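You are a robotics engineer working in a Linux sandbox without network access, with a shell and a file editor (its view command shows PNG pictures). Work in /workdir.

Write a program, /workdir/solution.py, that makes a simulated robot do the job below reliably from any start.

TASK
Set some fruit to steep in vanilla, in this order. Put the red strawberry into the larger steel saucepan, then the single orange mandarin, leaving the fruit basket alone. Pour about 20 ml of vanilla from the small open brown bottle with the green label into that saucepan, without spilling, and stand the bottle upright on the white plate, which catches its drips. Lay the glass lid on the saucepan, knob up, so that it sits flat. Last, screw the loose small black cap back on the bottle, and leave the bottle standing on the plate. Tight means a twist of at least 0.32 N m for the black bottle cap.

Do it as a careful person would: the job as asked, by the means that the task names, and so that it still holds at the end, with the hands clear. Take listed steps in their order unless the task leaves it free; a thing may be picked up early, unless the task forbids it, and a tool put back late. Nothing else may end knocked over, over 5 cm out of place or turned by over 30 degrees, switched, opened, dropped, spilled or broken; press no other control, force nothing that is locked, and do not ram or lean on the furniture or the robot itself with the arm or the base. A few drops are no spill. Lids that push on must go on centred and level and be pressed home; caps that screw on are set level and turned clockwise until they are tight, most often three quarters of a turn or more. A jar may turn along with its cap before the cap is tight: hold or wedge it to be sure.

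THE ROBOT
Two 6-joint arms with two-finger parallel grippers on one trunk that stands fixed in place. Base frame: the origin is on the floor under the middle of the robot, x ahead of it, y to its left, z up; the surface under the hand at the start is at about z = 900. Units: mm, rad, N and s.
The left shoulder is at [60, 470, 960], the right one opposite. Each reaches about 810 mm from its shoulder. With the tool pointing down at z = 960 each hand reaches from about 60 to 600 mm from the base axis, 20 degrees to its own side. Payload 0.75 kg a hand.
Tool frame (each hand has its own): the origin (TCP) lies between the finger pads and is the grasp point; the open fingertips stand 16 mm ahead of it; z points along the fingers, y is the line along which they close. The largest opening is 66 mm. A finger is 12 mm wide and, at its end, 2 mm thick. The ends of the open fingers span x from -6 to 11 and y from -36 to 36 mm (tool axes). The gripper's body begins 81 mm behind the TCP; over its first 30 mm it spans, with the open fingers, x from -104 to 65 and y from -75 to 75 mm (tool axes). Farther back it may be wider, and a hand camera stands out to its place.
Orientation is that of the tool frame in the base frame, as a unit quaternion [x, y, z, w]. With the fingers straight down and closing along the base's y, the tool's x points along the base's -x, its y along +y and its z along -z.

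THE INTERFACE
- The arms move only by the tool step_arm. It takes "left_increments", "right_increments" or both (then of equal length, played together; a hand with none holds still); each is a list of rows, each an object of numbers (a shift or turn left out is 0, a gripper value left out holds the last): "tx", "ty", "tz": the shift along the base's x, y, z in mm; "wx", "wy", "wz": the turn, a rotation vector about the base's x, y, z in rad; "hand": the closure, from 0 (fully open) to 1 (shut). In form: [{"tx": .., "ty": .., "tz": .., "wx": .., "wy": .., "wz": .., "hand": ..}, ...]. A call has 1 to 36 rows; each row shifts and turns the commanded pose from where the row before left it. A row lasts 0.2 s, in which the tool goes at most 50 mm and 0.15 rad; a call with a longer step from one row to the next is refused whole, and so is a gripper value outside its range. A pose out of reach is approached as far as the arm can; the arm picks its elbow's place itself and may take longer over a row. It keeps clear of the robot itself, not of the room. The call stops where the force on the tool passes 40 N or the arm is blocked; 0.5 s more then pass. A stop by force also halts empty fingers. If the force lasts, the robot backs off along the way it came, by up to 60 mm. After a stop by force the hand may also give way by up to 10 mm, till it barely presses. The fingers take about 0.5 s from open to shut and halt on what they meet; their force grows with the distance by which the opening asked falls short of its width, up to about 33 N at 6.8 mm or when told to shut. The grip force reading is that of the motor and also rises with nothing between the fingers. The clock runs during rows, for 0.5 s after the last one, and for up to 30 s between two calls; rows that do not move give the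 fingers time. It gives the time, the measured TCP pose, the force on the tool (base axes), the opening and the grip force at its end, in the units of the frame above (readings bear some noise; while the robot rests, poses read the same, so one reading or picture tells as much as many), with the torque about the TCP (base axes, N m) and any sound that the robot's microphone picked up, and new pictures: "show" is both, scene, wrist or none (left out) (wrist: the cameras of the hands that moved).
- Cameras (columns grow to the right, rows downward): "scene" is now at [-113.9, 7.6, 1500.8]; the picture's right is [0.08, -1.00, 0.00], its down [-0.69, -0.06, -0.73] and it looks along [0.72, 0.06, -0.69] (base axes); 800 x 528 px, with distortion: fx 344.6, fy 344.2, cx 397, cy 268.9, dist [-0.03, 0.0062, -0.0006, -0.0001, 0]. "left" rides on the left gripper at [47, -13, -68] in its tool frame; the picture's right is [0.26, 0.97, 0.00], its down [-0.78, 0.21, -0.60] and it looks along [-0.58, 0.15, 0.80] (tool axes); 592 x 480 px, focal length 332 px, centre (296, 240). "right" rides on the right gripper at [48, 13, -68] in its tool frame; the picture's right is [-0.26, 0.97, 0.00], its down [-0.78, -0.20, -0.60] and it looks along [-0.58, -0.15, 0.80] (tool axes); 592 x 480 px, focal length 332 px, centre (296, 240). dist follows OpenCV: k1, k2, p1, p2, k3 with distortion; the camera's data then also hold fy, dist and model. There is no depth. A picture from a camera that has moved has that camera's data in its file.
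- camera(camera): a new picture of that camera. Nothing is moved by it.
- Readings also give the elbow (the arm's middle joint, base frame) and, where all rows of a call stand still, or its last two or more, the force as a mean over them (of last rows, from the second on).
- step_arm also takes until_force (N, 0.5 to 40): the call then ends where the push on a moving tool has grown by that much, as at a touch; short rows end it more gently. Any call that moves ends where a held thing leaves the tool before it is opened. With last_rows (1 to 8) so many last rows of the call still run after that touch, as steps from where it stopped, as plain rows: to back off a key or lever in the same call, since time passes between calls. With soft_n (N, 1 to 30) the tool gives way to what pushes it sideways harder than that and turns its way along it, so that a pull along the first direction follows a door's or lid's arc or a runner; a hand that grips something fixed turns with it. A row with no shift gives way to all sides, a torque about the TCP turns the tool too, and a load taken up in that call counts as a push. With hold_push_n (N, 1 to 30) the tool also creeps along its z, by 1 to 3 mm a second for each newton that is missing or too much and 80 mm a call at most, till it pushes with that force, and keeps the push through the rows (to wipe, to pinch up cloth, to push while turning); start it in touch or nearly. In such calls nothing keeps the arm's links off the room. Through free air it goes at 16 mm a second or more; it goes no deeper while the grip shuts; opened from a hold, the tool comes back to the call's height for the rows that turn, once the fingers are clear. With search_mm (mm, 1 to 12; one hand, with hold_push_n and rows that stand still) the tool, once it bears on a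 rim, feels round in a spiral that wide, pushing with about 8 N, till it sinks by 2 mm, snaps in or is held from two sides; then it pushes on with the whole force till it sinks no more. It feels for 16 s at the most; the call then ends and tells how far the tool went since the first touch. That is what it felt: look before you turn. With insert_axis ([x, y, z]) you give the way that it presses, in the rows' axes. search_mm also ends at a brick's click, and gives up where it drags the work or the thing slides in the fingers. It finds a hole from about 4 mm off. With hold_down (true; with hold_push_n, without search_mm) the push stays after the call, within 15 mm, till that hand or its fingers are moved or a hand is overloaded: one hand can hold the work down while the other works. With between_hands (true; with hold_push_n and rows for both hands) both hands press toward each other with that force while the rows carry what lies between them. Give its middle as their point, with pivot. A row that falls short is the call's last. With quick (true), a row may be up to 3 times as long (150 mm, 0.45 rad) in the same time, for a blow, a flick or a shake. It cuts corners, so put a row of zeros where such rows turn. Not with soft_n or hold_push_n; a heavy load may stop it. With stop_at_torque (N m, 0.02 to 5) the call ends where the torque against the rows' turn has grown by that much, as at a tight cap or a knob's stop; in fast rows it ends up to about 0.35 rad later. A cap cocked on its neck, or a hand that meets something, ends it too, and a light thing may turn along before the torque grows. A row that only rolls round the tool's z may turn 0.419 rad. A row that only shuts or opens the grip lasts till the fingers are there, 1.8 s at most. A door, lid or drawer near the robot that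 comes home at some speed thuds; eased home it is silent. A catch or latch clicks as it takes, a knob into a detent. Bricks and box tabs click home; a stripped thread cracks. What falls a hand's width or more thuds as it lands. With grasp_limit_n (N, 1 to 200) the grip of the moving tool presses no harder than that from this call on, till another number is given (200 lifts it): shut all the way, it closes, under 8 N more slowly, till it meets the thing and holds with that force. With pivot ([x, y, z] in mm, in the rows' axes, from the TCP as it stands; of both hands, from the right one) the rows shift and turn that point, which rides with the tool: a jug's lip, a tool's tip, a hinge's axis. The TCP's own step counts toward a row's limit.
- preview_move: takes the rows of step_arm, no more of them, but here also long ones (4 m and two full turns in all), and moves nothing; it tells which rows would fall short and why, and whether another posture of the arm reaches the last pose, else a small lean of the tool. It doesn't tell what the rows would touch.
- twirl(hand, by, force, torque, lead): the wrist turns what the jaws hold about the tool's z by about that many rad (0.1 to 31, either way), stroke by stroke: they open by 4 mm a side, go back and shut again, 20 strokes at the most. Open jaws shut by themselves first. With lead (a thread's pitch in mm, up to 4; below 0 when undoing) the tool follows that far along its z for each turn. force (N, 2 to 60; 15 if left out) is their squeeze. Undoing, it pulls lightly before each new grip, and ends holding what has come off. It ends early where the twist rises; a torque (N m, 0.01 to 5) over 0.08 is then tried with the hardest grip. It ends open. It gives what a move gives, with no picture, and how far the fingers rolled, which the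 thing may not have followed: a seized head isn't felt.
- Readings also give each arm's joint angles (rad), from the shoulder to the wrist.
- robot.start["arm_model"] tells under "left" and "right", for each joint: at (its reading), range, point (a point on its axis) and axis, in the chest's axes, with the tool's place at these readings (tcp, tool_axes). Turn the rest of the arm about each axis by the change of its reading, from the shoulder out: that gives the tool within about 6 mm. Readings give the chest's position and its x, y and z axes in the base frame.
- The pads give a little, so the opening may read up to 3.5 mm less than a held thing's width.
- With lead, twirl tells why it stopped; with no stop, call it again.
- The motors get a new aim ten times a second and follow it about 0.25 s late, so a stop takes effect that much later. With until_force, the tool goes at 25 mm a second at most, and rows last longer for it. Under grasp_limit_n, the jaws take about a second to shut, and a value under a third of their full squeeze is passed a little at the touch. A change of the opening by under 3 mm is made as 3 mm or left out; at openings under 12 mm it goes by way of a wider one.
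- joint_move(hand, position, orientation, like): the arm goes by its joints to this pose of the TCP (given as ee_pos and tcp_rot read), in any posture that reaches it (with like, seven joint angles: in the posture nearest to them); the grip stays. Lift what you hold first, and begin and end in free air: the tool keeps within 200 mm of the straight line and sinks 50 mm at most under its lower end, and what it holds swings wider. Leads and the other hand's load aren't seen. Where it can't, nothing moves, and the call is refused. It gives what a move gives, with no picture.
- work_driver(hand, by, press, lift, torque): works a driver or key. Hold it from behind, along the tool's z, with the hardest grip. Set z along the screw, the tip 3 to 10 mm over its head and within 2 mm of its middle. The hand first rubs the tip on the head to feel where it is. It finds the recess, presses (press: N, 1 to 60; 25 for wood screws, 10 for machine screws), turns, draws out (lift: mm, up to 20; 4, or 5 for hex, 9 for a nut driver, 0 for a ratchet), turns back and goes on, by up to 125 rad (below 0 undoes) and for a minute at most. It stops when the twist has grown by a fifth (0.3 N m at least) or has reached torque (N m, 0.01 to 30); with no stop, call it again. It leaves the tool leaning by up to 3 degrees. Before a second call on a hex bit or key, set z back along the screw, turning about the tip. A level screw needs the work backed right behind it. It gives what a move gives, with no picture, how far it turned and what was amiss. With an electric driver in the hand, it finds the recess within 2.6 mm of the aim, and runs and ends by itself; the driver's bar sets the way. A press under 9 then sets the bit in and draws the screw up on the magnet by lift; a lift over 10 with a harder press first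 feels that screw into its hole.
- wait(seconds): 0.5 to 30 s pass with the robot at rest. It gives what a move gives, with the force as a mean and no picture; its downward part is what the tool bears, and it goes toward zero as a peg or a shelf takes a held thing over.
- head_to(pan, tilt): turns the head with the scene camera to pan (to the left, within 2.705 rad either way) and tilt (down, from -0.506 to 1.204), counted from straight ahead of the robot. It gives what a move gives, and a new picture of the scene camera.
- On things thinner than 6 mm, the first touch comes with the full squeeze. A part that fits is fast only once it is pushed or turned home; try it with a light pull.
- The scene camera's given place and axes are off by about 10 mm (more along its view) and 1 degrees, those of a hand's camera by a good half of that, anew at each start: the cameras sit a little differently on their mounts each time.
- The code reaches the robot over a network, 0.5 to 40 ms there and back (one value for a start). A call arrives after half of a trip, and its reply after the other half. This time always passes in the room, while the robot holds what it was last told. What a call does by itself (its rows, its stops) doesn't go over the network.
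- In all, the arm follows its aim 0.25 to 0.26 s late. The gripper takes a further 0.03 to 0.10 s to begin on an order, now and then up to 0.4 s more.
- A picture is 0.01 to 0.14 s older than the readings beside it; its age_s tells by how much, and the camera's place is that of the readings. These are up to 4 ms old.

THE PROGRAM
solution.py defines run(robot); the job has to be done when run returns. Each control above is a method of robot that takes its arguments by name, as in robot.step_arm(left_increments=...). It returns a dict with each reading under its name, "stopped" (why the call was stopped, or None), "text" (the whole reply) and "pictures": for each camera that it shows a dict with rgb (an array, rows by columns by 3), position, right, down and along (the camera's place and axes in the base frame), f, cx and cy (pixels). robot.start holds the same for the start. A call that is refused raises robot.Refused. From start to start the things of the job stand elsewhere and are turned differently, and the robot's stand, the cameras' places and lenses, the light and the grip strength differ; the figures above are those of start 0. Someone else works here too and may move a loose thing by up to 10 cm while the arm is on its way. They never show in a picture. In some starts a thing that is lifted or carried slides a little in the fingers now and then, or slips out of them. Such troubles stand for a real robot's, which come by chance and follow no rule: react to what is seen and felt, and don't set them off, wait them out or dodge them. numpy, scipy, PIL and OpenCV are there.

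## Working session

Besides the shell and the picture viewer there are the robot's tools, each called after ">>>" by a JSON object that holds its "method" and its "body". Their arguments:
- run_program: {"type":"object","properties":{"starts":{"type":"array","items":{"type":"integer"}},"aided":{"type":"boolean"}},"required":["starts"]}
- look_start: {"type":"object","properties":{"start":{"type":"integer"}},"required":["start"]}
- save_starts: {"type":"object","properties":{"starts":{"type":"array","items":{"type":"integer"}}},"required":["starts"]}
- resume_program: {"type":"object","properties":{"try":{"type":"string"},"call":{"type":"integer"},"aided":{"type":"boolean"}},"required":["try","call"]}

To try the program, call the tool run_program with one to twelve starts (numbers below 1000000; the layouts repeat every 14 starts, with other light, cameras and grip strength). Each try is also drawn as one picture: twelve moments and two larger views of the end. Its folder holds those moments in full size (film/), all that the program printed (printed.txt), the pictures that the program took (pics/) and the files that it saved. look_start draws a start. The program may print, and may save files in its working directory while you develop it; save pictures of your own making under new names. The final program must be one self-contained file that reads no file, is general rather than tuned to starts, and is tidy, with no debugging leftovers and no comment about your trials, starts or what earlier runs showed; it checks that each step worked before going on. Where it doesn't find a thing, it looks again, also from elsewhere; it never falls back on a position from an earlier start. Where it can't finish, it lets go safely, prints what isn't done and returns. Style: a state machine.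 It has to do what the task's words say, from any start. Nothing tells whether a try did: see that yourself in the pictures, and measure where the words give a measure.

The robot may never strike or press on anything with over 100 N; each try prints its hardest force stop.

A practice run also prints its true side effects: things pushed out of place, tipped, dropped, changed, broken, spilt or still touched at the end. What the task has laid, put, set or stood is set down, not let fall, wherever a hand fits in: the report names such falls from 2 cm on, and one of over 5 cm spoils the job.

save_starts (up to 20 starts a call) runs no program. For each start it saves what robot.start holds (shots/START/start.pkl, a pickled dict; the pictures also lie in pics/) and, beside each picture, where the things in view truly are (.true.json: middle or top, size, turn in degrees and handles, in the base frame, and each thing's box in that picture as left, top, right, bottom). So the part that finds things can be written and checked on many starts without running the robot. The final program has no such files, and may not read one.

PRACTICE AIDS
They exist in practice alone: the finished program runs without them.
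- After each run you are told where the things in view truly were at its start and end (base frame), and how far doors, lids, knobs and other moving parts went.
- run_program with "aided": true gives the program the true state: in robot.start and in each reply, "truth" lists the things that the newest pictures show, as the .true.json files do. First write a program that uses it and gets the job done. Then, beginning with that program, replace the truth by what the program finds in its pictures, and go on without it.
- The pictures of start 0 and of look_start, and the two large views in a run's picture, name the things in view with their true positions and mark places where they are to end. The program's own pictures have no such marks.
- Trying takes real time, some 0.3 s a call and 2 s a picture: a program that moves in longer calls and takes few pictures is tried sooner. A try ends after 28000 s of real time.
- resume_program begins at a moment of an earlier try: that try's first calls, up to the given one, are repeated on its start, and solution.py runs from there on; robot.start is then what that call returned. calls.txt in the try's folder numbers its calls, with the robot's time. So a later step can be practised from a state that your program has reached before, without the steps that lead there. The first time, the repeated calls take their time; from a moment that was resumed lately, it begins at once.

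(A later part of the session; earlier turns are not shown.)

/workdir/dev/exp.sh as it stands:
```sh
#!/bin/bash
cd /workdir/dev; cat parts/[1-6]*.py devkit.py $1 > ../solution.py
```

```bash
cd /workdir/dev; ./exp.sh e31.py; sed -n 215,320p parts/65_states.py; cat e31.py
```

```text
        self.travel(arm, pouring.pose(0, POUR_RISE))
        swept = np.vstack([arm.bulk()] + [pose.place(arm.skin()) for pose in pouring.poses()])
        floor = np.vstack([pouring.splash, pan + PAN_FLOOR * UP + 60 * radials(FULL_CIRCLE[::6])])
        self.travel(watcher, plan_watch(watcher.hand, pan, floor, swept, pouring.poses()[-2].place(arm.skin())))
        self.confirm_pan(watcher, pan)
        self.check_hold(arm)
        if np.linalg.norm(arm.held.p - held.p) > 5:
            raise Trouble("the bottle has slid in the fingers")
        arm.line(pouring.pose(1.0, POUR_RISE), 70)
        arm.line(pouring.pose(1.0), 40)
        arm.settle(pouring.pose(1.0), within=4)
        self.dose(arm, watcher, pouring.way)
        self.tip(arm, pouring.way, 55, 60)
        self.rig.call("wait", seconds=1.5)
        arm.line(pouring.pose(1.0, POUR_RISE), 40)
        self.tip(arm, pouring.way, 0, 30)
        note("keep", "after", watcher.picture())

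    def confirm_pan(self, watcher, planned):
        pan = self.sight("pan", [self.view(watcher)])
        if pan is None or flat_distance(pan, planned) > 12:
            raise Trouble("the pan has moved")
        return pan

    def tip(self, arm, way, degrees, speed):
        """Rolls the wrist alone till the bottle is tilted so far, at so many degrees a second."""
        rolls = way * np.linspace(-2.2, 1.8, 101)
        tilts = np.degrees([bottle_tilt(rolled(arm.pose, roll), arm.held) for roll in rolls])
        rising = slice(tilts.argmin(), tilts.argmin() + 55)
        roll = np.interp(degrees, tilts[rising], rolls[rising])
        shares = eased(int(np.degrees(abs(roll)) / (0.2 * speed)) + 1)
        arm.move(arm.joints + np.outer(shares * roll, ROLL))

    def dose(self, arm, watcher, way):
        """Tips the bottle on in small steps till drops show in the pan, and then till the pool is wide enough."""
        def tilt():
            return np.degrees(bottle_tilt(arm.pose, arm.held))

        def tip_on(degrees):
            aim = tilt() + degrees
            for _ in range(8):
                if tilt() > aim - 0.15:
                    break
                arm.roll(way * np.radians(max(0.8 * (aim - tilt()), 0.2)), int(3 * (aim - tilt())) + 1)

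        def look(pause=0.0):
            if pause:
                self.rig.call("wait", seconds=pause)
            self.feel_hold(arm)
            lookout.hide(np.split((arm.pose @ arm.held).place(load_skin("bottle")), 2) + arm.parts()[:4])
            picture = watcher.picture()
            note("pouring", picture, tilt(), lookout, np.split((arm.pose @ arm.held).place(load_skin("bottle")), 2) + arm.parts()[:4])
            return picture

        self.tip(arm, way, DRY_TILT - 5, 18)
        dry = [self.view(watcher)]
        for _ in range(2):
            arm.roll(way * np.radians(DRY_TILT - tilt()) * len(dry) / 2, 3)
            dry.append(watcher.picture())
        lookout, seen = Lookout(dry, self.room.places["pan"]), []
        note("dry", dry, self.room.places["pan"])
        # In a pan that is wet already, the pool tells less than the tilt.
        most = 4.6 if self.onset is None else 3.2
        for _ in range(int(2 * (LAST_TILT - DRY_TILT) / TILT_STEP)):
            if tilt() > LAST_TILT:
                break
            if self.onset is None:
                arm.roll(way * np.radians(TILT_STEP))
                seen.append((tilt(), lookout.specks(look())))
                if seen[-1][1] > SURE_SPECKS:
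                    self.onset = next(angle for angle, area in seen[-3:] if area > FIRST_SPECKS)
                continue
            lacking = (WANTED_ML - 1.5 - self.poured) / ML_PER_DEGREE
            tip_on(max(self.onset + 2 - tilt(), np.clip(lacking, 0.25, 0.9) if self.poured else 0))
            pictures = [look(pause) for pause in (1.5, 0.5, 0.5, 0.5, 0.5)]
            share = np.mean([lookout.pool(picture) for picture in pictures])
            if share < 0.04 and max(map(lookout.specks, pictures)) < WET_SPECKS:
                self.onset = tilt() - 1.5
            self.poured = amount(share, tilt() - self.onset)
            note("level", tilt(), self.onset, share, self.poured)
            if self.poured > WANTED_ML - 2.5 or tilt() > self.onset + most:
                return self.done.add("poured")
        raise Trouble("no vanilla comes from the bottle")

    def stand_bottle(self):
        arm = self.holder("bottle")
        self.seek("plate", OTHER[arm.hand])
        self.sight("cap", [self.view(self.arms[OTHER[arm.hand]])])
        self.alone(arm.hand)
        self.glance()
        stance = plan_standing(self.room, arm.hand, arm.held, arm.joints[3])
        if stance is None:
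            raise Trouble("there is no room for the bottle on the plate")
        self.put(arm, stance)
        if not self.room.on_plate(self.room.places["bottle"]):
            raise Trouble("the bottle does not stand on the plate")
        self.done.add("stood")

    # ---- the lid

    def take_lid(self):
        room, options = self.room, []
        self.seek("lid")
        self.glance()
        seat = room.places["pan"] + LID_SEAT * UP
        for hand in HANDS:
def dump_bottle(job,arm):
    side=-INWARD[arm.hand] if INWARD['right']>0 else INWARD[arm.hand]
    y=-1 if arm.hand=='right' else 1
    arm.line(leaned_out(arm.hand,arm.pose.shifted(45*UP)),100)
    job.tip(arm,1 if arm.joints[5]>0 else -1,0,60) if bottle_tilt(arm.pose,arm.held)>0.4 else 0
    q=arm.joints.copy();goal=q.copy();goal[0]=0.12*y
    arm.move(q+np.outer(eased(14),goal-q))
    p=arm.pose;reach=flat_distance(p.p,SHOULDER[arm.hand]);to=p.shifted(-(reach-400)*heading(goal[0])+(1040-p.p[2])*UP) if reach>400 else p
    try: arm.line(to,120)
    except Trouble as t: print(t)
    way=-np.sign(arm.joints[5])
    rolls=np.linspace(0,3.05,60)*way;tl=[np.degrees(bottle_tilt(rolled(arm.pose,r),arm.held)) for r in rolls]
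    r=rolls[np.argmin(np.abs(np.array(tl)-117))]
    arm.move(arm.joints+np.outer(np.linspace(0,r,9)[1:],ROLL));job.rig.call('wait',seconds=7)
    print('dumped at',(arm.pose@arm.held).place([0,0,123]),'tilt %.0f w %.0f'%(np.degrees(bottle_tilt(arm.pose,arm.held)),arm.opening))
def body(job,spy):
    room=job.room
    b=at_height(spy.truth[TN['bottle']]['centre'],COUNTER)
    room.places={'bottle':b,'plate':np.array([0,2000.,900])}
    st=plan_grasp(room,'right','bottle');arm=job.arms['right']
    arm.swing(leaned_out('right',st.back.shifted(110*UP)),300);arm.line(st.back,150);arm.settle(st.back,2);arm.line(st.down,100);arm.grip(0)
    arm.load,arm.held='bottle',st.held
    arm.line(leaned_out('right',st.down.shifted(90*UP)),150)
    dump_bottle(job,arm)
```

```bash
cd /workdir/dev; cat parts/57_gauge.py
```

```text
# ----------------------------------------------------------------------------------------------
# Measuring the vanilla: its first drops speckle the pan, and then a dark pool spreads over the floor
# ----------------------------------------------------------------------------------------------

WANTED_ML = 20.0
ML_PER_DEGREE = 8.0                   # the most that the bottle gives as it is tipped on
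DRY_TILT, LAST_TILT, TILT_STEP = 77.0, 100.0, 0.4     # degrees
FIRST_SPECKS, SURE_SPECKS, WET_SPECKS = 50.0, 170.0, 260.0      # square mm
CALM_AREA = 60.0                      # square mm that may change while all lies still


def disc(size):
    return cv2.getStructuringElement(cv2.MORPH_ELLIPSE, (size, size))


def amount(share, degrees):
    """The ml in the pan, by the share of its floor that the pool covers and the tilt past the first drops."""
    return 23 * np.sqrt(share) + 3 * degrees - 4.3


def lightness(picture):
    return np.log(cv2.GaussianBlur(picture.grey, (0, 0), 0.7) + 12)


class Lookout:
    """Compares the pictures that a resting camera takes of the pan's inside with its first ones."""

    def __init__(self, pictures, pan):
        self.first = pictures[0]
        opening = pan + PAN_HEIGHT * UP + (PAN_INSIDE - 6) * radials(FULL_CIRCLE)
        self.inside = self.first.clear & ~self.first.hiding(opening).clear
        self.pixel_area = (np.linalg.norm(self.first.pose.p - pan) / self.first.f) ** 2
        grid = np.moveaxis(np.mgrid[-78:79:1.5, -78:79:1.5, 0:1], 0, -1)[:, :, 0] + pan + PAN_FLOOR * UP
        self.grid = self.first.project(grid)
        self.floor = over_pan_wall(pan, self.first.pose.p, grid) & (flat_distance(grid, pan) < 74)
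        self.old_spots = cv2.dilate(np.max([self.spots(picture) for picture in pictures], 0), disc(7))

    @staticmethod
    def spots(picture):
        """How much darker each small spot is than its surroundings."""
        return cv2.morphologyEx(lightness(picture), cv2.MORPH_BLACKHAT, disc(7))

    def hide(self, clouds):
        """Leaves out what lies behind these clouds of points."""
        self.inside &= cv2.erode(self.first.hiding(*clouds).clear.astype(np.uint8), np.ones((15, 15))) > 0

    def specks(self, picture):
        """The area of the new drops, beside the fruit's own markings."""
        red = cv2.morphologyEx(coloured(picture, "red").astype(np.uint8), cv2.MORPH_OPEN, disc(5))
        orange = cv2.morphologyEx(coloured(picture, "orange").astype(np.uint8), cv2.MORPH_CLOSE, disc(15))
        fruit = cv2.dilate(red, disc(11)) | cv2.morphologyEx(orange, cv2.MORPH_GRADIENT, disc(7))
        return self.pixel_area * np.sum((self.spots(picture) - self.old_spots)[self.inside & (fruit == 0)] > 0.13)

    def bare_floor(self, picture):
        """Which points of the floor's grid are in view beside the fruit, which is lighter than the vanilla."""
        steel = np.percentile(self.first.grey[self.inside], 60)
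        fruit = (coloured(picture, "red") | coloured(picture, "orange")) & (picture.rgb[..., 0] > 0.6 * steel)
        fruit = cv2.dilate(cv2.morphologyEx(fruit.astype(np.uint8), cv2.MORPH_OPEN, disc(5)), disc(11))
        return self.floor & (sample((self.inside & (fruit == 0)).astype(np.float32), self.grid) > 0.5)

    def pool(self, picture):
        """The share of the floor in view that has turned dark, glints aside. Unlike shadows, pools have sharp edges."""
        def spread(values, near=1.0):
            return near * cv2.GaussianBlur(values, (0, 0), 2) + 1e-3 * cv2.GaussianBlur(values, (0, 0), 12)
        was_bare = self.bare_floor(self.first).astype(float)
        dry = spread(was_bare * sample(lightness(self.first), self.grid)) / (spread(was_bare) + 1e-12)
        now = cv2.morphologyEx(sample(lightness(picture), self.grid).astype(np.float32), cv2.MORPH_CLOSE, disc(3))
        counted = self.bare_floor(picture) & (now < dry + 0.35)
        high, low = cv2.dilate(now, disc(5)), cv2.erode(now, disc(5))
        edges = cv2.erode(counted.astype(float), disc(5)) * (high - low > 0.4)
        at_edges = (spread(edges * (high + low) / 2, 0) + 1e-5 * (dry - 0.6)) / (spread(edges, 0) + 1e-5)
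        dark = cv2.morphologyEx((now < np.minimum(at_edges, dry - 0.4)).astype(np.uint8), cv2.MORPH_OPEN, disc(3))
        return dark[counted].sum() / max(counted.sum(), 300)

    def change(self, picture):
        """The area that has changed by more than the camera's creep and flicker account for."""
        before, now = lightness(self.first), lightness(picture)
        now -= np.median((now - before)[self.inside])
        beyond = np.maximum(cv2.erode(before, disc(7)) - now, now - cv2.dilate(before, disc(7)))
        return self.pixel_area * np.sum(beyond[self.inside] > 0.15)
```

>>> {"method": "run_program", "body": {"starts": [66,67,68,69,71,72,73,76,77,79], "aided": true}}

```text
start 66: the program ran to its end; ended at 30 s after 10 calls; force stops 0; side effects: vanilla bottle tipped; spilled 72 ml or g; vanilla bottle is still touched; something was spilt; picture: runs/060_start66/film.png
truly, at the start (base frame, mm): strawberry middle [452.0, -222.0, 922.0], turned 25.0 degrees; saucepan middle [693.0, 30.0, 949.0], turned 0.0 degrees; mandarin middle [560.0, 188.0, 923.0], turned 16.0 degrees; vanilla extract bottle middle [529.0, -199.0, 962.0], turned 172.0 degrees; side plate middle [395.0, -10.0, 910.0], turned -90.0 degrees; saucepan lid middle [365.0, 228.0, 929.0], turned 87.0 degrees; silicone spatula middle [430.0, 500.0, 906.0], turned -90.0 degrees; black bottle cap middle [395.0, -62.0, 914.0], turned -90.0 degrees
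truly, at the end (base frame, mm): strawberry middle [452.0, -222.0, 922.0], turned 25.0 degrees; saucepan middle [693.0, 30.0, 949.0], turned 0.0 degrees; mandarin middle [560.0, 188.0, 923.0], turned 16.0 degrees; vanilla extract bottle middle [418.0, -685.0, 1049.0], turned 33.0 degrees; side plate middle [395.0, -10.0, 910.0], turned -90.0 degrees; saucepan lid middle [365.0, 228.0, 929.0], turned 87.0 degrees; tea towel middle [520.0, -928.0, 903.0], its own corners [[345.0, -826.0, 901.0], [347.0, -831.0, 903.0], [354.0, -829.0, 904.0], [359.0, -829.0, 906.0]], 26% lying open; silicone spatula middle [430.0, 500.0, 906.0], turned -90.0 degrees; ramekin middle [650.0, -410.0, 923.0], turned -90.0 degrees
truly, parts that move: dial turns from 0 (shut) to 355 (open) degrees: 0 at the start, 0 to 0 on the way, 0 at the end; kitchen scale tare button slides from 0 (shut) to 2 (open) mm: -0 at the start, -0 to -0 on the way, -0 at the end
dumped at [ 431.6 -621.5 1015.5] tilt 116 w 47
sim 30 s, real 49 s

start 67: the program ran to its end; ended at 32 s after 11 calls; force stops 0; side effects: vanilla bottle tipped; spilled 65 ml or g; vanilla bottle is still touched; something was spilt; picture: runs/060_start67/film.png
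truly, at the start (base frame, mm): strawberry middle [315.0, -209.0, 922.0], turned 55.0 degrees; saucepan middle [692.0, 95.0, 949.0], turned 3.0 degrees; mandarin middle [568.0, 267.0, 923.0], turned 99.0 degrees; vanilla extract bottle middle [443.0, -152.0, 962.0], turned 158.0 degrees; side plate middle [374.0, 5.0, 910.0], turned -178.0 degrees; saucepan lid middle [403.0, 299.0, 929.0], turned 174.0 degrees; black bottle cap middle [322.0, 4.0, 914.0], turned -179.0 degrees; ramekin middle [650.0, -360.0, 923.0], turned -90.0 degrees
truly, at the end (base frame, mm): strawberry middle [315.0, -209.0, 922.0], turned 55.0 degrees; saucepan middle [692.0, 95.0, 949.0], turned 3.0 degrees; mandarin middle [568.0, 267.0, 923.0], turned 99.0 degrees; vanilla extract bottle middle [415.0, -686.0, 1044.0], turned 69.0 degrees; side plate middle [374.0, 5.0, 910.0], turned -178.0 degrees; saucepan lid middle [403.0, 299.0, 929.0], turned 174.0 degrees; tea towel middle [520.0, -878.0, 903.0], its own corners [[345.0, -776.0, 901.0], [348.0, -781.0, 903.0], [354.0, -779.0, 904.0], [359.0, -779.0, 906.0]], 26% lying open; black bottle cap middle [322.0, 4.0, 914.0], turned -179.0 degrees; ramekin middle [650.0, -360.0, 923.0], turned -90.0 degrees
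truly, parts that move: dial turns from 0 (shut) to 355 (open) degrees: 0 at the start, 0 to 0 on the way, 0 at the end
dumped at [ 444.4 -626.9 1013.6] tilt 115 w 47
sim 32 s, real 49 s

start 68: the program ran to its end; ended at 31 s after 11 calls; force stops 0; side effects: vanilla bottle tipped; spilled 73 ml or g; vanilla bottle is still touched; something was spilt; picture: runs/060_start68/film.png
truly, at the start (base frame, mm): strawberry middle [413.0, -210.0, 922.0], turned -156.0 degrees; saucepan middle [693.0, 30.0, 949.0], turned 0.0 degrees; mandarin middle [551.0, 203.0, 923.0], turned 80.0 degrees; vanilla extract bottle middle [480.0, -210.0, 962.0], turned 73.0 degrees; side plate middle [371.0, -1.0, 910.0], turned 94.0 degrees; saucepan lid middle [376.0, 243.0, 929.0], turned -4.0 degrees; silicone spatula middle [430.0, 500.0, 906.0], turned -90.0 degrees; hob power key middle [644.0, 505.0, 903.0], slid to -0.0 (shut 0.0, open 2.0); ramekin middle [650.0, -410.0, 923.0], turned -90.0 degrees; hob plus key middle [644.0, 542.0, 903.0], slid to -0.0 (shut 0.0, open 2.0); hob minus key middle [644.0, 570.0, 903.0], slid to -0.0 (shut 0.0, open 2.0); back right ring key middle [644.0, 607.0, 903.0], slid to -0.0 (shut 0.0, open 2.0)
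truly, at the end (base frame, mm): strawberry middle [411.0, -211.0, 922.0], turned -158.0 degrees; saucepan middle [693.0, 30.0, 949.0], turned 0.0 degrees; mandarin middle [551.0, 203.0, 923.0], turned 80.0 degrees; vanilla extract bottle middle [415.0, -670.0, 1038.0], turned 141.0 degrees; side plate middle [371.0, -1.0, 910.0], turned 94.0 degrees; saucepan lid middle [376.0, 243.0, 929.0], turned -4.0 degrees; silicone spatula middle [430.0, 500.0, 906.0], turned -90.0 degrees; tea towel middle [520.0, -928.0, 903.0], its own corners [[345.0, -826.0, 901.0], [348.0, -831.0, 903.0], [354.0, -829.0, 904.0], [359.0, -829.0, 906.0]], 26% lying open; ramekin middle [650.0, -410.0, 923.0], turned -90.0 degrees; hob power key middle [644.0, 505.0, 903.0], slid to -0.0 (shut 0.0, open 2.0); hob plus key middle [644.0, 542.0, 903.0], slid to -0.0 (shut 0.0, open 2.0); hob minus key middle [644.0, 570.0, 903.0], slid to -0.0 (shut 0.0, open 2.0)
truly, parts that move: hob power key slides from 0 (shut) to 2 (open) mm: -0 at the start, -0 to -0 on the way, -0 at the end; hob plus key slides from 0 (shut) to 2 (open) mm: -0 at the start, -0 to -0 on the way, -0 at the end; hob minus key slides from 0 (shut) to 2 (open) mm: -0 at the start, -0 to -0 on the way, -0 at the end; back right ring key slides from 0 (shut) to 2 (open) mm: -0 at the start, -0 to -0 on the way, -0 at the end; dial turns from 0 (shut) to 355 (open) degrees: 0 at the start, 0 to 0 on the way, 0 at the end
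dumped at [ 444.4 -624.6 1008.5] tilt 116 w 46
sim 31 s, real 51 s

start 69: the program ran to its end; ended at 33 s after 13 calls; force stops 0; side effects: vanilla bottle tipped; spilled 68 ml or g; vanilla bottle is still touched; something was spilt; picture: runs/060_start69/film.png
truly, at the start (base frame, mm): strawberry middle [369.0, -250.0, 922.0], turned 127.0 degrees; saucepan middle [693.0, 80.0, 949.0], turned 0.0 degrees; mandarin middle [569.0, 277.0, 923.0], turned 92.0 degrees; vanilla extract bottle middle [414.0, -123.0, 962.0], turned 6.0 degrees; side plate middle [393.0, 65.0, 910.0], turned -175.0 degrees; saucepan lid middle [414.0, 305.0, 929.0], turned -179.0 degrees; black bottle cap middle [341.0, 60.0, 914.0], turned -175.0 degrees; ramekin middle [650.0, -360.0, 923.0], turned -90.0 degrees
truly, at the end (base frame, mm): strawberry middle [369.0, -250.0, 922.0], turned 127.0 degrees; saucepan middle [693.0, 80.0, 949.0], turned 0.0 degrees; mandarin middle [569.0, 277.0, 923.0], turned 92.0 degrees; vanilla extract bottle middle [413.0, -676.0, 1030.0], turned -164.0 degrees; side plate middle [393.0, 65.0, 910.0], turned -175.0 degrees; saucepan lid middle [414.0, 305.0, 929.0], turned -179.0 degrees; tea towel middle [520.0, -878.0, 903.0], its own corners [[345.0, -776.0, 901.0], [348.0, -781.0, 903.0], [354.0, -779.0, 904.0], [359.0, -779.0, 906.0]], 26% lying open; black bottle cap middle [341.0, 60.0, 914.0], turned -175.0 degrees; ramekin middle [650.0, -360.0, 923.0], turned -90.0 degrees
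dumped at [ 445.3 -626.6 1012.2] tilt 115 w 48
sim 33 s, real 52 s

start 71: the program ran to its end; ended at 33 s after 12 calls; force stops 0; side effects: vanilla bottle tipped; spilled 57 ml or g; vanilla bottle is still touched; something was spilt; picture: runs/060_start71/film.png
truly, at the start (base frame, mm): strawberry middle [339.0, -162.0, 922.0], turned 32.0 degrees; saucepan middle [714.0, 128.0, 949.0], turned -7.0 degrees; mandarin middle [580.0, 300.0, 923.0], turned -90.0 degrees; vanilla extract bottle middle [408.0, -121.0, 962.0], turned 107.0 degrees; side plate middle [373.0, 76.0, 910.0], turned 176.0 degrees; saucepan lid middle [399.0, 334.0, 929.0], turned 1.0 degrees; black bottle cap middle [321.0, 80.0, 914.0], turned 176.0 degrees
truly, at the end (base frame, mm): strawberry middle [339.0, -162.0, 922.0], turned 32.0 degrees; saucepan middle [714.0, 128.0, 949.0], turned -7.0 degrees; mandarin middle [580.0, 300.0, 923.0], turned -90.0 degrees; vanilla extract bottle middle [413.0, -680.0, 1043.0], turned 133.0 degrees; side plate middle [373.0, 76.0, 910.0], turned 176.0 degrees; saucepan lid middle [399.0, 334.0, 929.0], turned 1.0 degrees; tea towel middle [520.0, -828.0, 903.0], its own corners [[345.0, -726.0, 901.0], [348.0, -731.0, 903.0], [354.0, -729.0, 904.0], [359.0, -729.0, 906.0]], 26% lying open; black bottle cap middle [321.0, 80.0, 914.0], turned 176.0 degrees
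dumped at [ 444.6 -627.3 1011.8] tilt 116 w 47
sim 33 s, real 46 s

start 72: the program ran to its end; ended at 31 s after 10 calls; force stops 0; side effects: vanilla bottle tipped; spilled 55 ml or g; vanilla bottle is still touched; something was spilt; picture: runs/060_start72/film.png
truly, at the start (base frame, mm): strawberry middle [374.0, 39.0, 922.0], turned -143.0 degrees; saucepan middle [693.0, 230.0, 949.0], turned 0.0 degrees; mandarin middle [556.0, 432.0, 923.0], turned -91.0 degrees; vanilla extract bottle middle [485.0, -83.0, 962.0], turned 14.0 degrees; side plate middle [395.0, 190.0, 910.0], turned -90.0 degrees; saucepan lid middle [420.0, 400.0, 929.0], turned -90.0 degrees; black bottle cap middle [395.0, 138.0, 914.0], turned -90.0 degrees; tea towel middle [520.0, -728.0, 903.0], its own corners [[345.0, -626.0, 901.0], [348.0, -631.0, 903.0], [354.0, -629.0, 904.0], [359.0, -629.0, 906.0]], 26% lying open
truly, at the end (base frame, mm): strawberry middle [374.0, 39.0, 922.0], turned -143.0 degrees; saucepan middle [693.0, 230.0, 949.0], turned 0.0 degrees; mandarin middle [556.0, 432.0, 923.0], turned -91.0 degrees; vanilla extract bottle middle [415.0, -668.0, 1043.0], turned -129.0 degrees; side plate middle [395.0, 190.0, 910.0], turned -90.0 degrees; saucepan lid middle [420.0, 400.0, 929.0], turned -90.0 degrees; tea towel middle [520.0, -728.0, 903.0], its own corners [[345.0, -626.0, 901.0], [348.0, -631.0, 903.0], [354.0, -629.0, 904.0], [359.0, -629.0, 906.0]], 26% lying open; black bottle cap middle [395.0, 138.0, 914.0], turned -90.0 degrees; kitchen scale tare button middle [744.0, -805.0, 919.0], slid to -0.0 (shut 0.0, open 2.0); kitchen scale middle [830.0, -750.0, 909.0], turned -90.0 degrees
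truly, parts that move: dial turns from 0 (shut) to 355 (open) degrees: 0 at the start, 0 to 0 on the way, 0 at the end; kitchen scale tare button slides from 0 (shut) to 2 (open) mm: -0 at the start, -0 to -0 on the way, -0 at the end
dumped at [ 427.3 -614.4 1018. ] tilt 116 w 48
sim 31 s, real 48 s

start 73: the program ran to its end; ended at 31 s after 11 calls; force stops 0; side effects: vanilla bottle tipped; spilled 58 ml or g; vanilla bottle is still touched; something was spilt; picture: runs/060_start73/film.png
truly, at the start (base frame, mm): strawberry middle [320.0, -243.0, 922.0], turned -131.0 degrees; saucepan middle [693.0, 30.0, 949.0], turned 0.0 degrees; mandarin middle [566.0, 181.0, 923.0], turned 89.0 degrees; vanilla extract bottle middle [500.0, -159.0, 962.0], turned 170.0 degrees; side plate middle [395.0, -10.0, 910.0], turned -90.0 degrees; saucepan lid middle [371.0, 237.0, 929.0], turned 81.0 degrees; silicone spatula middle [430.0, 500.0, 906.0], turned -90.0 degrees; black bottle cap middle [395.0, -62.0, 914.0], turned -90.0 degrees
truly, at the end (base frame, mm): strawberry middle [320.0, -243.0, 922.0], turned -131.0 degrees; saucepan middle [693.0, 30.0, 949.0], turned 0.0 degrees; mandarin middle [566.0, 181.0, 923.0], turned 89.0 degrees; vanilla extract bottle middle [416.0, -674.0, 1046.0], turned 59.0 degrees; side plate middle [395.0, -10.0, 910.0], turned -90.0 degrees; saucepan lid middle [371.0, 237.0, 929.0], turned 81.0 degrees; tea towel middle [520.0, -928.0, 903.0], its own corners [[345.0, -826.0, 901.0], [348.0, -831.0, 903.0], [354.0, -829.0, 904.0], [359.0, -829.0, 906.0]], 26% lying open; silicone spatula middle [430.0, 500.0, 906.0], turned -90.0 degrees; ramekin middle [650.0, -410.0, 923.0], turned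 -90.0 degrees
truly, parts that move: dial turns from 0 (shut) to 355 (open) degrees: 0 at the start, 0 to 0 on the way, 0 at the end; kitchen scale tare button slides from 0 (shut) to 2 (open) mm: -0 at the start, -0 to -0 on the way, -0 at the end
dumped at [ 436.  -621.  1016.7] tilt 116 w 47
sim 31 s, real 49 s

start 76: the program ran to its end; ended at 32 s after 11 calls; force stops 0; side effects: vanilla bottle tipped; spilled 63 ml or g; vanilla bottle is still touched; something was spilt; picture: runs/060_start76/film.png
truly, at the start (base frame, mm): strawberry middle [356.0, -222.0, 922.0], turned -83.0 degrees; saucepan middle [693.0, 80.0, 949.0], turned 0.0 degrees; mandarin middle [555.0, 316.0, 923.0], turned -46.0 degrees; vanilla extract bottle middle [525.0, -216.0, 962.0], turned 75.0 degrees; side plate middle [360.0, 42.0, 910.0], turned 92.0 degrees; saucepan lid middle [387.0, 278.0, 929.0], turned -170.0 degrees; silicone spatula middle [430.0, 550.0, 906.0], turned -90.0 degrees; hob power key middle [644.0, 555.0, 903.0], slid to -0.0 (shut 0.0, open 2.0); ramekin middle [650.0, -360.0, 923.0], turned -90.0 degrees; hob plus key middle [644.0, 592.0, 903.0], slid to -0.0 (shut 0.0, open 2.0); top baking drawer middle [495.0, 415.0, 756.0], slid to 0.0 (shut 0.0, open 380.0); black bottle cap middle [358.0, 94.0, 914.0], turned 92.0 degrees
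truly, at the end (base frame, mm): strawberry middle [356.0, -222.0, 922.0], turned -83.0 degrees; saucepan middle [693.0, 80.0, 949.0], turned 0.0 degrees; mandarin middle [555.0, 316.0, 923.0], turned -46.0 degrees; vanilla extract bottle middle [408.0, -666.0, 1025.0], turned 156.0 degrees; side plate middle [360.0, 42.0, 910.0], turned 92.0 degrees; saucepan lid middle [387.0, 278.0, 929.0], turned -170.0 degrees; tea towel middle [520.0, -878.0, 903.0], its own corners [[345.0, -776.0, 901.0], [348.0, -781.0, 903.0], [354.0, -779.0, 904.0], [359.0, -779.0, 906.0]], 26% lying open; silicone spatula middle [430.0, 550.0, 906.0], turned -90.0 degrees; ramekin middle [650.0, -360.0, 923.0], turned -90.0 degrees; hob power key middle [644.0, 555.0, 903.0], slid to -0.0 (shut 0.0, open 2.0); hob plus key middle [644.0, 592.0, 903.0], slid to -0.0 (shut 0.0, open 2.0); top baking drawer middle [495.0, 415.0, 756.0], slid to 0.0 (shut 0.0, open 380.0); black bottle cap middle [358.0, 94.0, 914.0], turned 92.0 degrees; kitchen scale tare button middle [744.0, -955.0, 919.0], slid to -0.0 (shut 0.0, open 2.0)
truly, parts that move: hob power key slides from 0 (shut) to 2 (open) mm: -0 at the start, -0 to -0 on the way, -0 at the end; hob plus key slides from 0 (shut) to 2 (open) mm: -0 at the start, -0 to -0 on the way, -0 at the end; top baking drawer slides from 0 (shut) to 380 (open) mm: 0 at the start, 0 to 0 on the way, 0 at the end; dial turns from 0 (shut) to 355 (open) degrees: 0 at the start, 0 to 0 on the way, 0 at the end; kitchen scale tare button slides from 0 (shut) to 2 (open) mm: -0 at the start, -0 to -0 on the way, -0 at the end
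dumped at [ 433.4 -620.6 1011.8] tilt 116 w 47
sim 32 s, real 48 s

start 77: the program ran to its end; ended at 31 s after 10 calls; force stops 0; side effects: vanilla bottle tipped; spilled 54 ml or g; vanilla bottle is still touched; something was spilt; picture: runs/060_start77/film.png
truly, at the start (base frame, mm): strawberry middle [330.0, -232.0, 922.0], turned 114.0 degrees; saucepan middle [698.0, 15.0, 949.0], turned -1.0 degrees; mandarin middle [556.0, 245.0, 923.0], turned 94.0 degrees; vanilla extract bottle middle [470.0, -316.0, 962.0], turned 145.0 degrees; side plate middle [377.0, -18.0, 910.0], turned 177.0 degrees; saucepan lid middle [400.0, 228.0, 929.0], turned -4.0 degrees; silicone spatula middle [430.0, 500.0, 906.0], turned -90.0 degrees; black bottle cap middle [325.0, -15.0, 914.0], turned 177.0 degrees
truly, at the end (base frame, mm): strawberry middle [330.0, -232.0, 922.0], turned 114.0 degrees; saucepan middle [698.0, 15.0, 949.0], turned -1.0 degrees; mandarin middle [556.0, 245.0, 923.0], turned 94.0 degrees; vanilla extract bottle middle [457.0, -374.0, 1038.0], turned 55.0 degrees; side plate middle [377.0, -18.0, 910.0], turned 177.0 degrees; saucepan lid middle [400.0, 228.0, 929.0], turned -4.0 degrees; ramekin middle [650.0, -410.0, 923.0], turned -90.0 degrees; whisk middle [730.0, -290.0, 927.0], turned 3.0 degrees; silicone spatula middle [430.0, 500.0, 906.0], turned -90.0 degrees; teaspoon middle [680.0, -200.0, 907.0], turned -4.0 degrees; ramekin middle [780.0, -420.0, 923.0], turned -90.0 degrees; spoon middle [690.0, -135.0, 909.0], turned 2.0 degrees; black bottle cap middle [325.0, -15.0, 914.0], turned 177.0 degrees
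dumped at [ 490.3 -416.6 1011.9] tilt 116 w 48
sim 31 s, real 44 s

start 79: the program ran to its end; ended at 31 s after 11 calls; force stops 0; side effects: vanilla bottle tipped; spilled 77 ml or g; vanilla bottle is still touched; something was spilt; picture: runs/060_start79/film.png
truly, at the start (base frame, mm): strawberry middle [294.0, -306.0, 922.0], turned -5.0 degrees; saucepan middle [693.0, -20.0, 949.0], turned 0.0 degrees; mandarin middle [563.0, 222.0, 923.0], turned 162.0 degrees; vanilla extract bottle middle [545.0, -209.0, 962.0], turned -132.0 degrees; side plate middle [395.0, -60.0, 910.0], turned -90.0 degrees; saucepan lid middle [362.0, 186.0, 929.0], turned -171.0 degrees; black bottle cap middle [395.0, -112.0, 914.0], turned -90.0 degrees; silicone spatula middle [430.0, 450.0, 906.0], turned -90.0 degrees
truly, at the end (base frame, mm): strawberry middle [294.0, -306.0, 922.0], turned -5.0 degrees; saucepan middle [693.0, -20.0, 949.0], turned 0.0 degrees; mandarin middle [563.0, 222.0, 923.0], turned 162.0 degrees; vanilla extract bottle middle [413.0, -679.0, 1050.0], turned -8.0 degrees; side plate middle [395.0, -60.0, 910.0], turned -90.0 degrees; saucepan lid middle [362.0, 186.0, 929.0], turned -171.0 degrees; silicone spatula middle [430.0, 450.0, 906.0], turned -90.0 degrees; tea towel middle [520.0, -978.0, 903.0], its own corners [[345.0, -876.0, 901.0], [348.0, -881.0, 903.0], [354.0, -879.0, 904.0], [359.0, -879.0, 906.0]], 26% lying open; ramekin middle [650.0, -460.0, 923.0], turned -90.0 degrees
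truly, parts that move: dial turns from 0 (shut) to 355 (open) degrees: 0 at the start, 0 to 0 on the way, 0 at the end
dumped at [ 435.  -620.5 1019.8] tilt 116 w 48
sim 31 s, real 45 s
```

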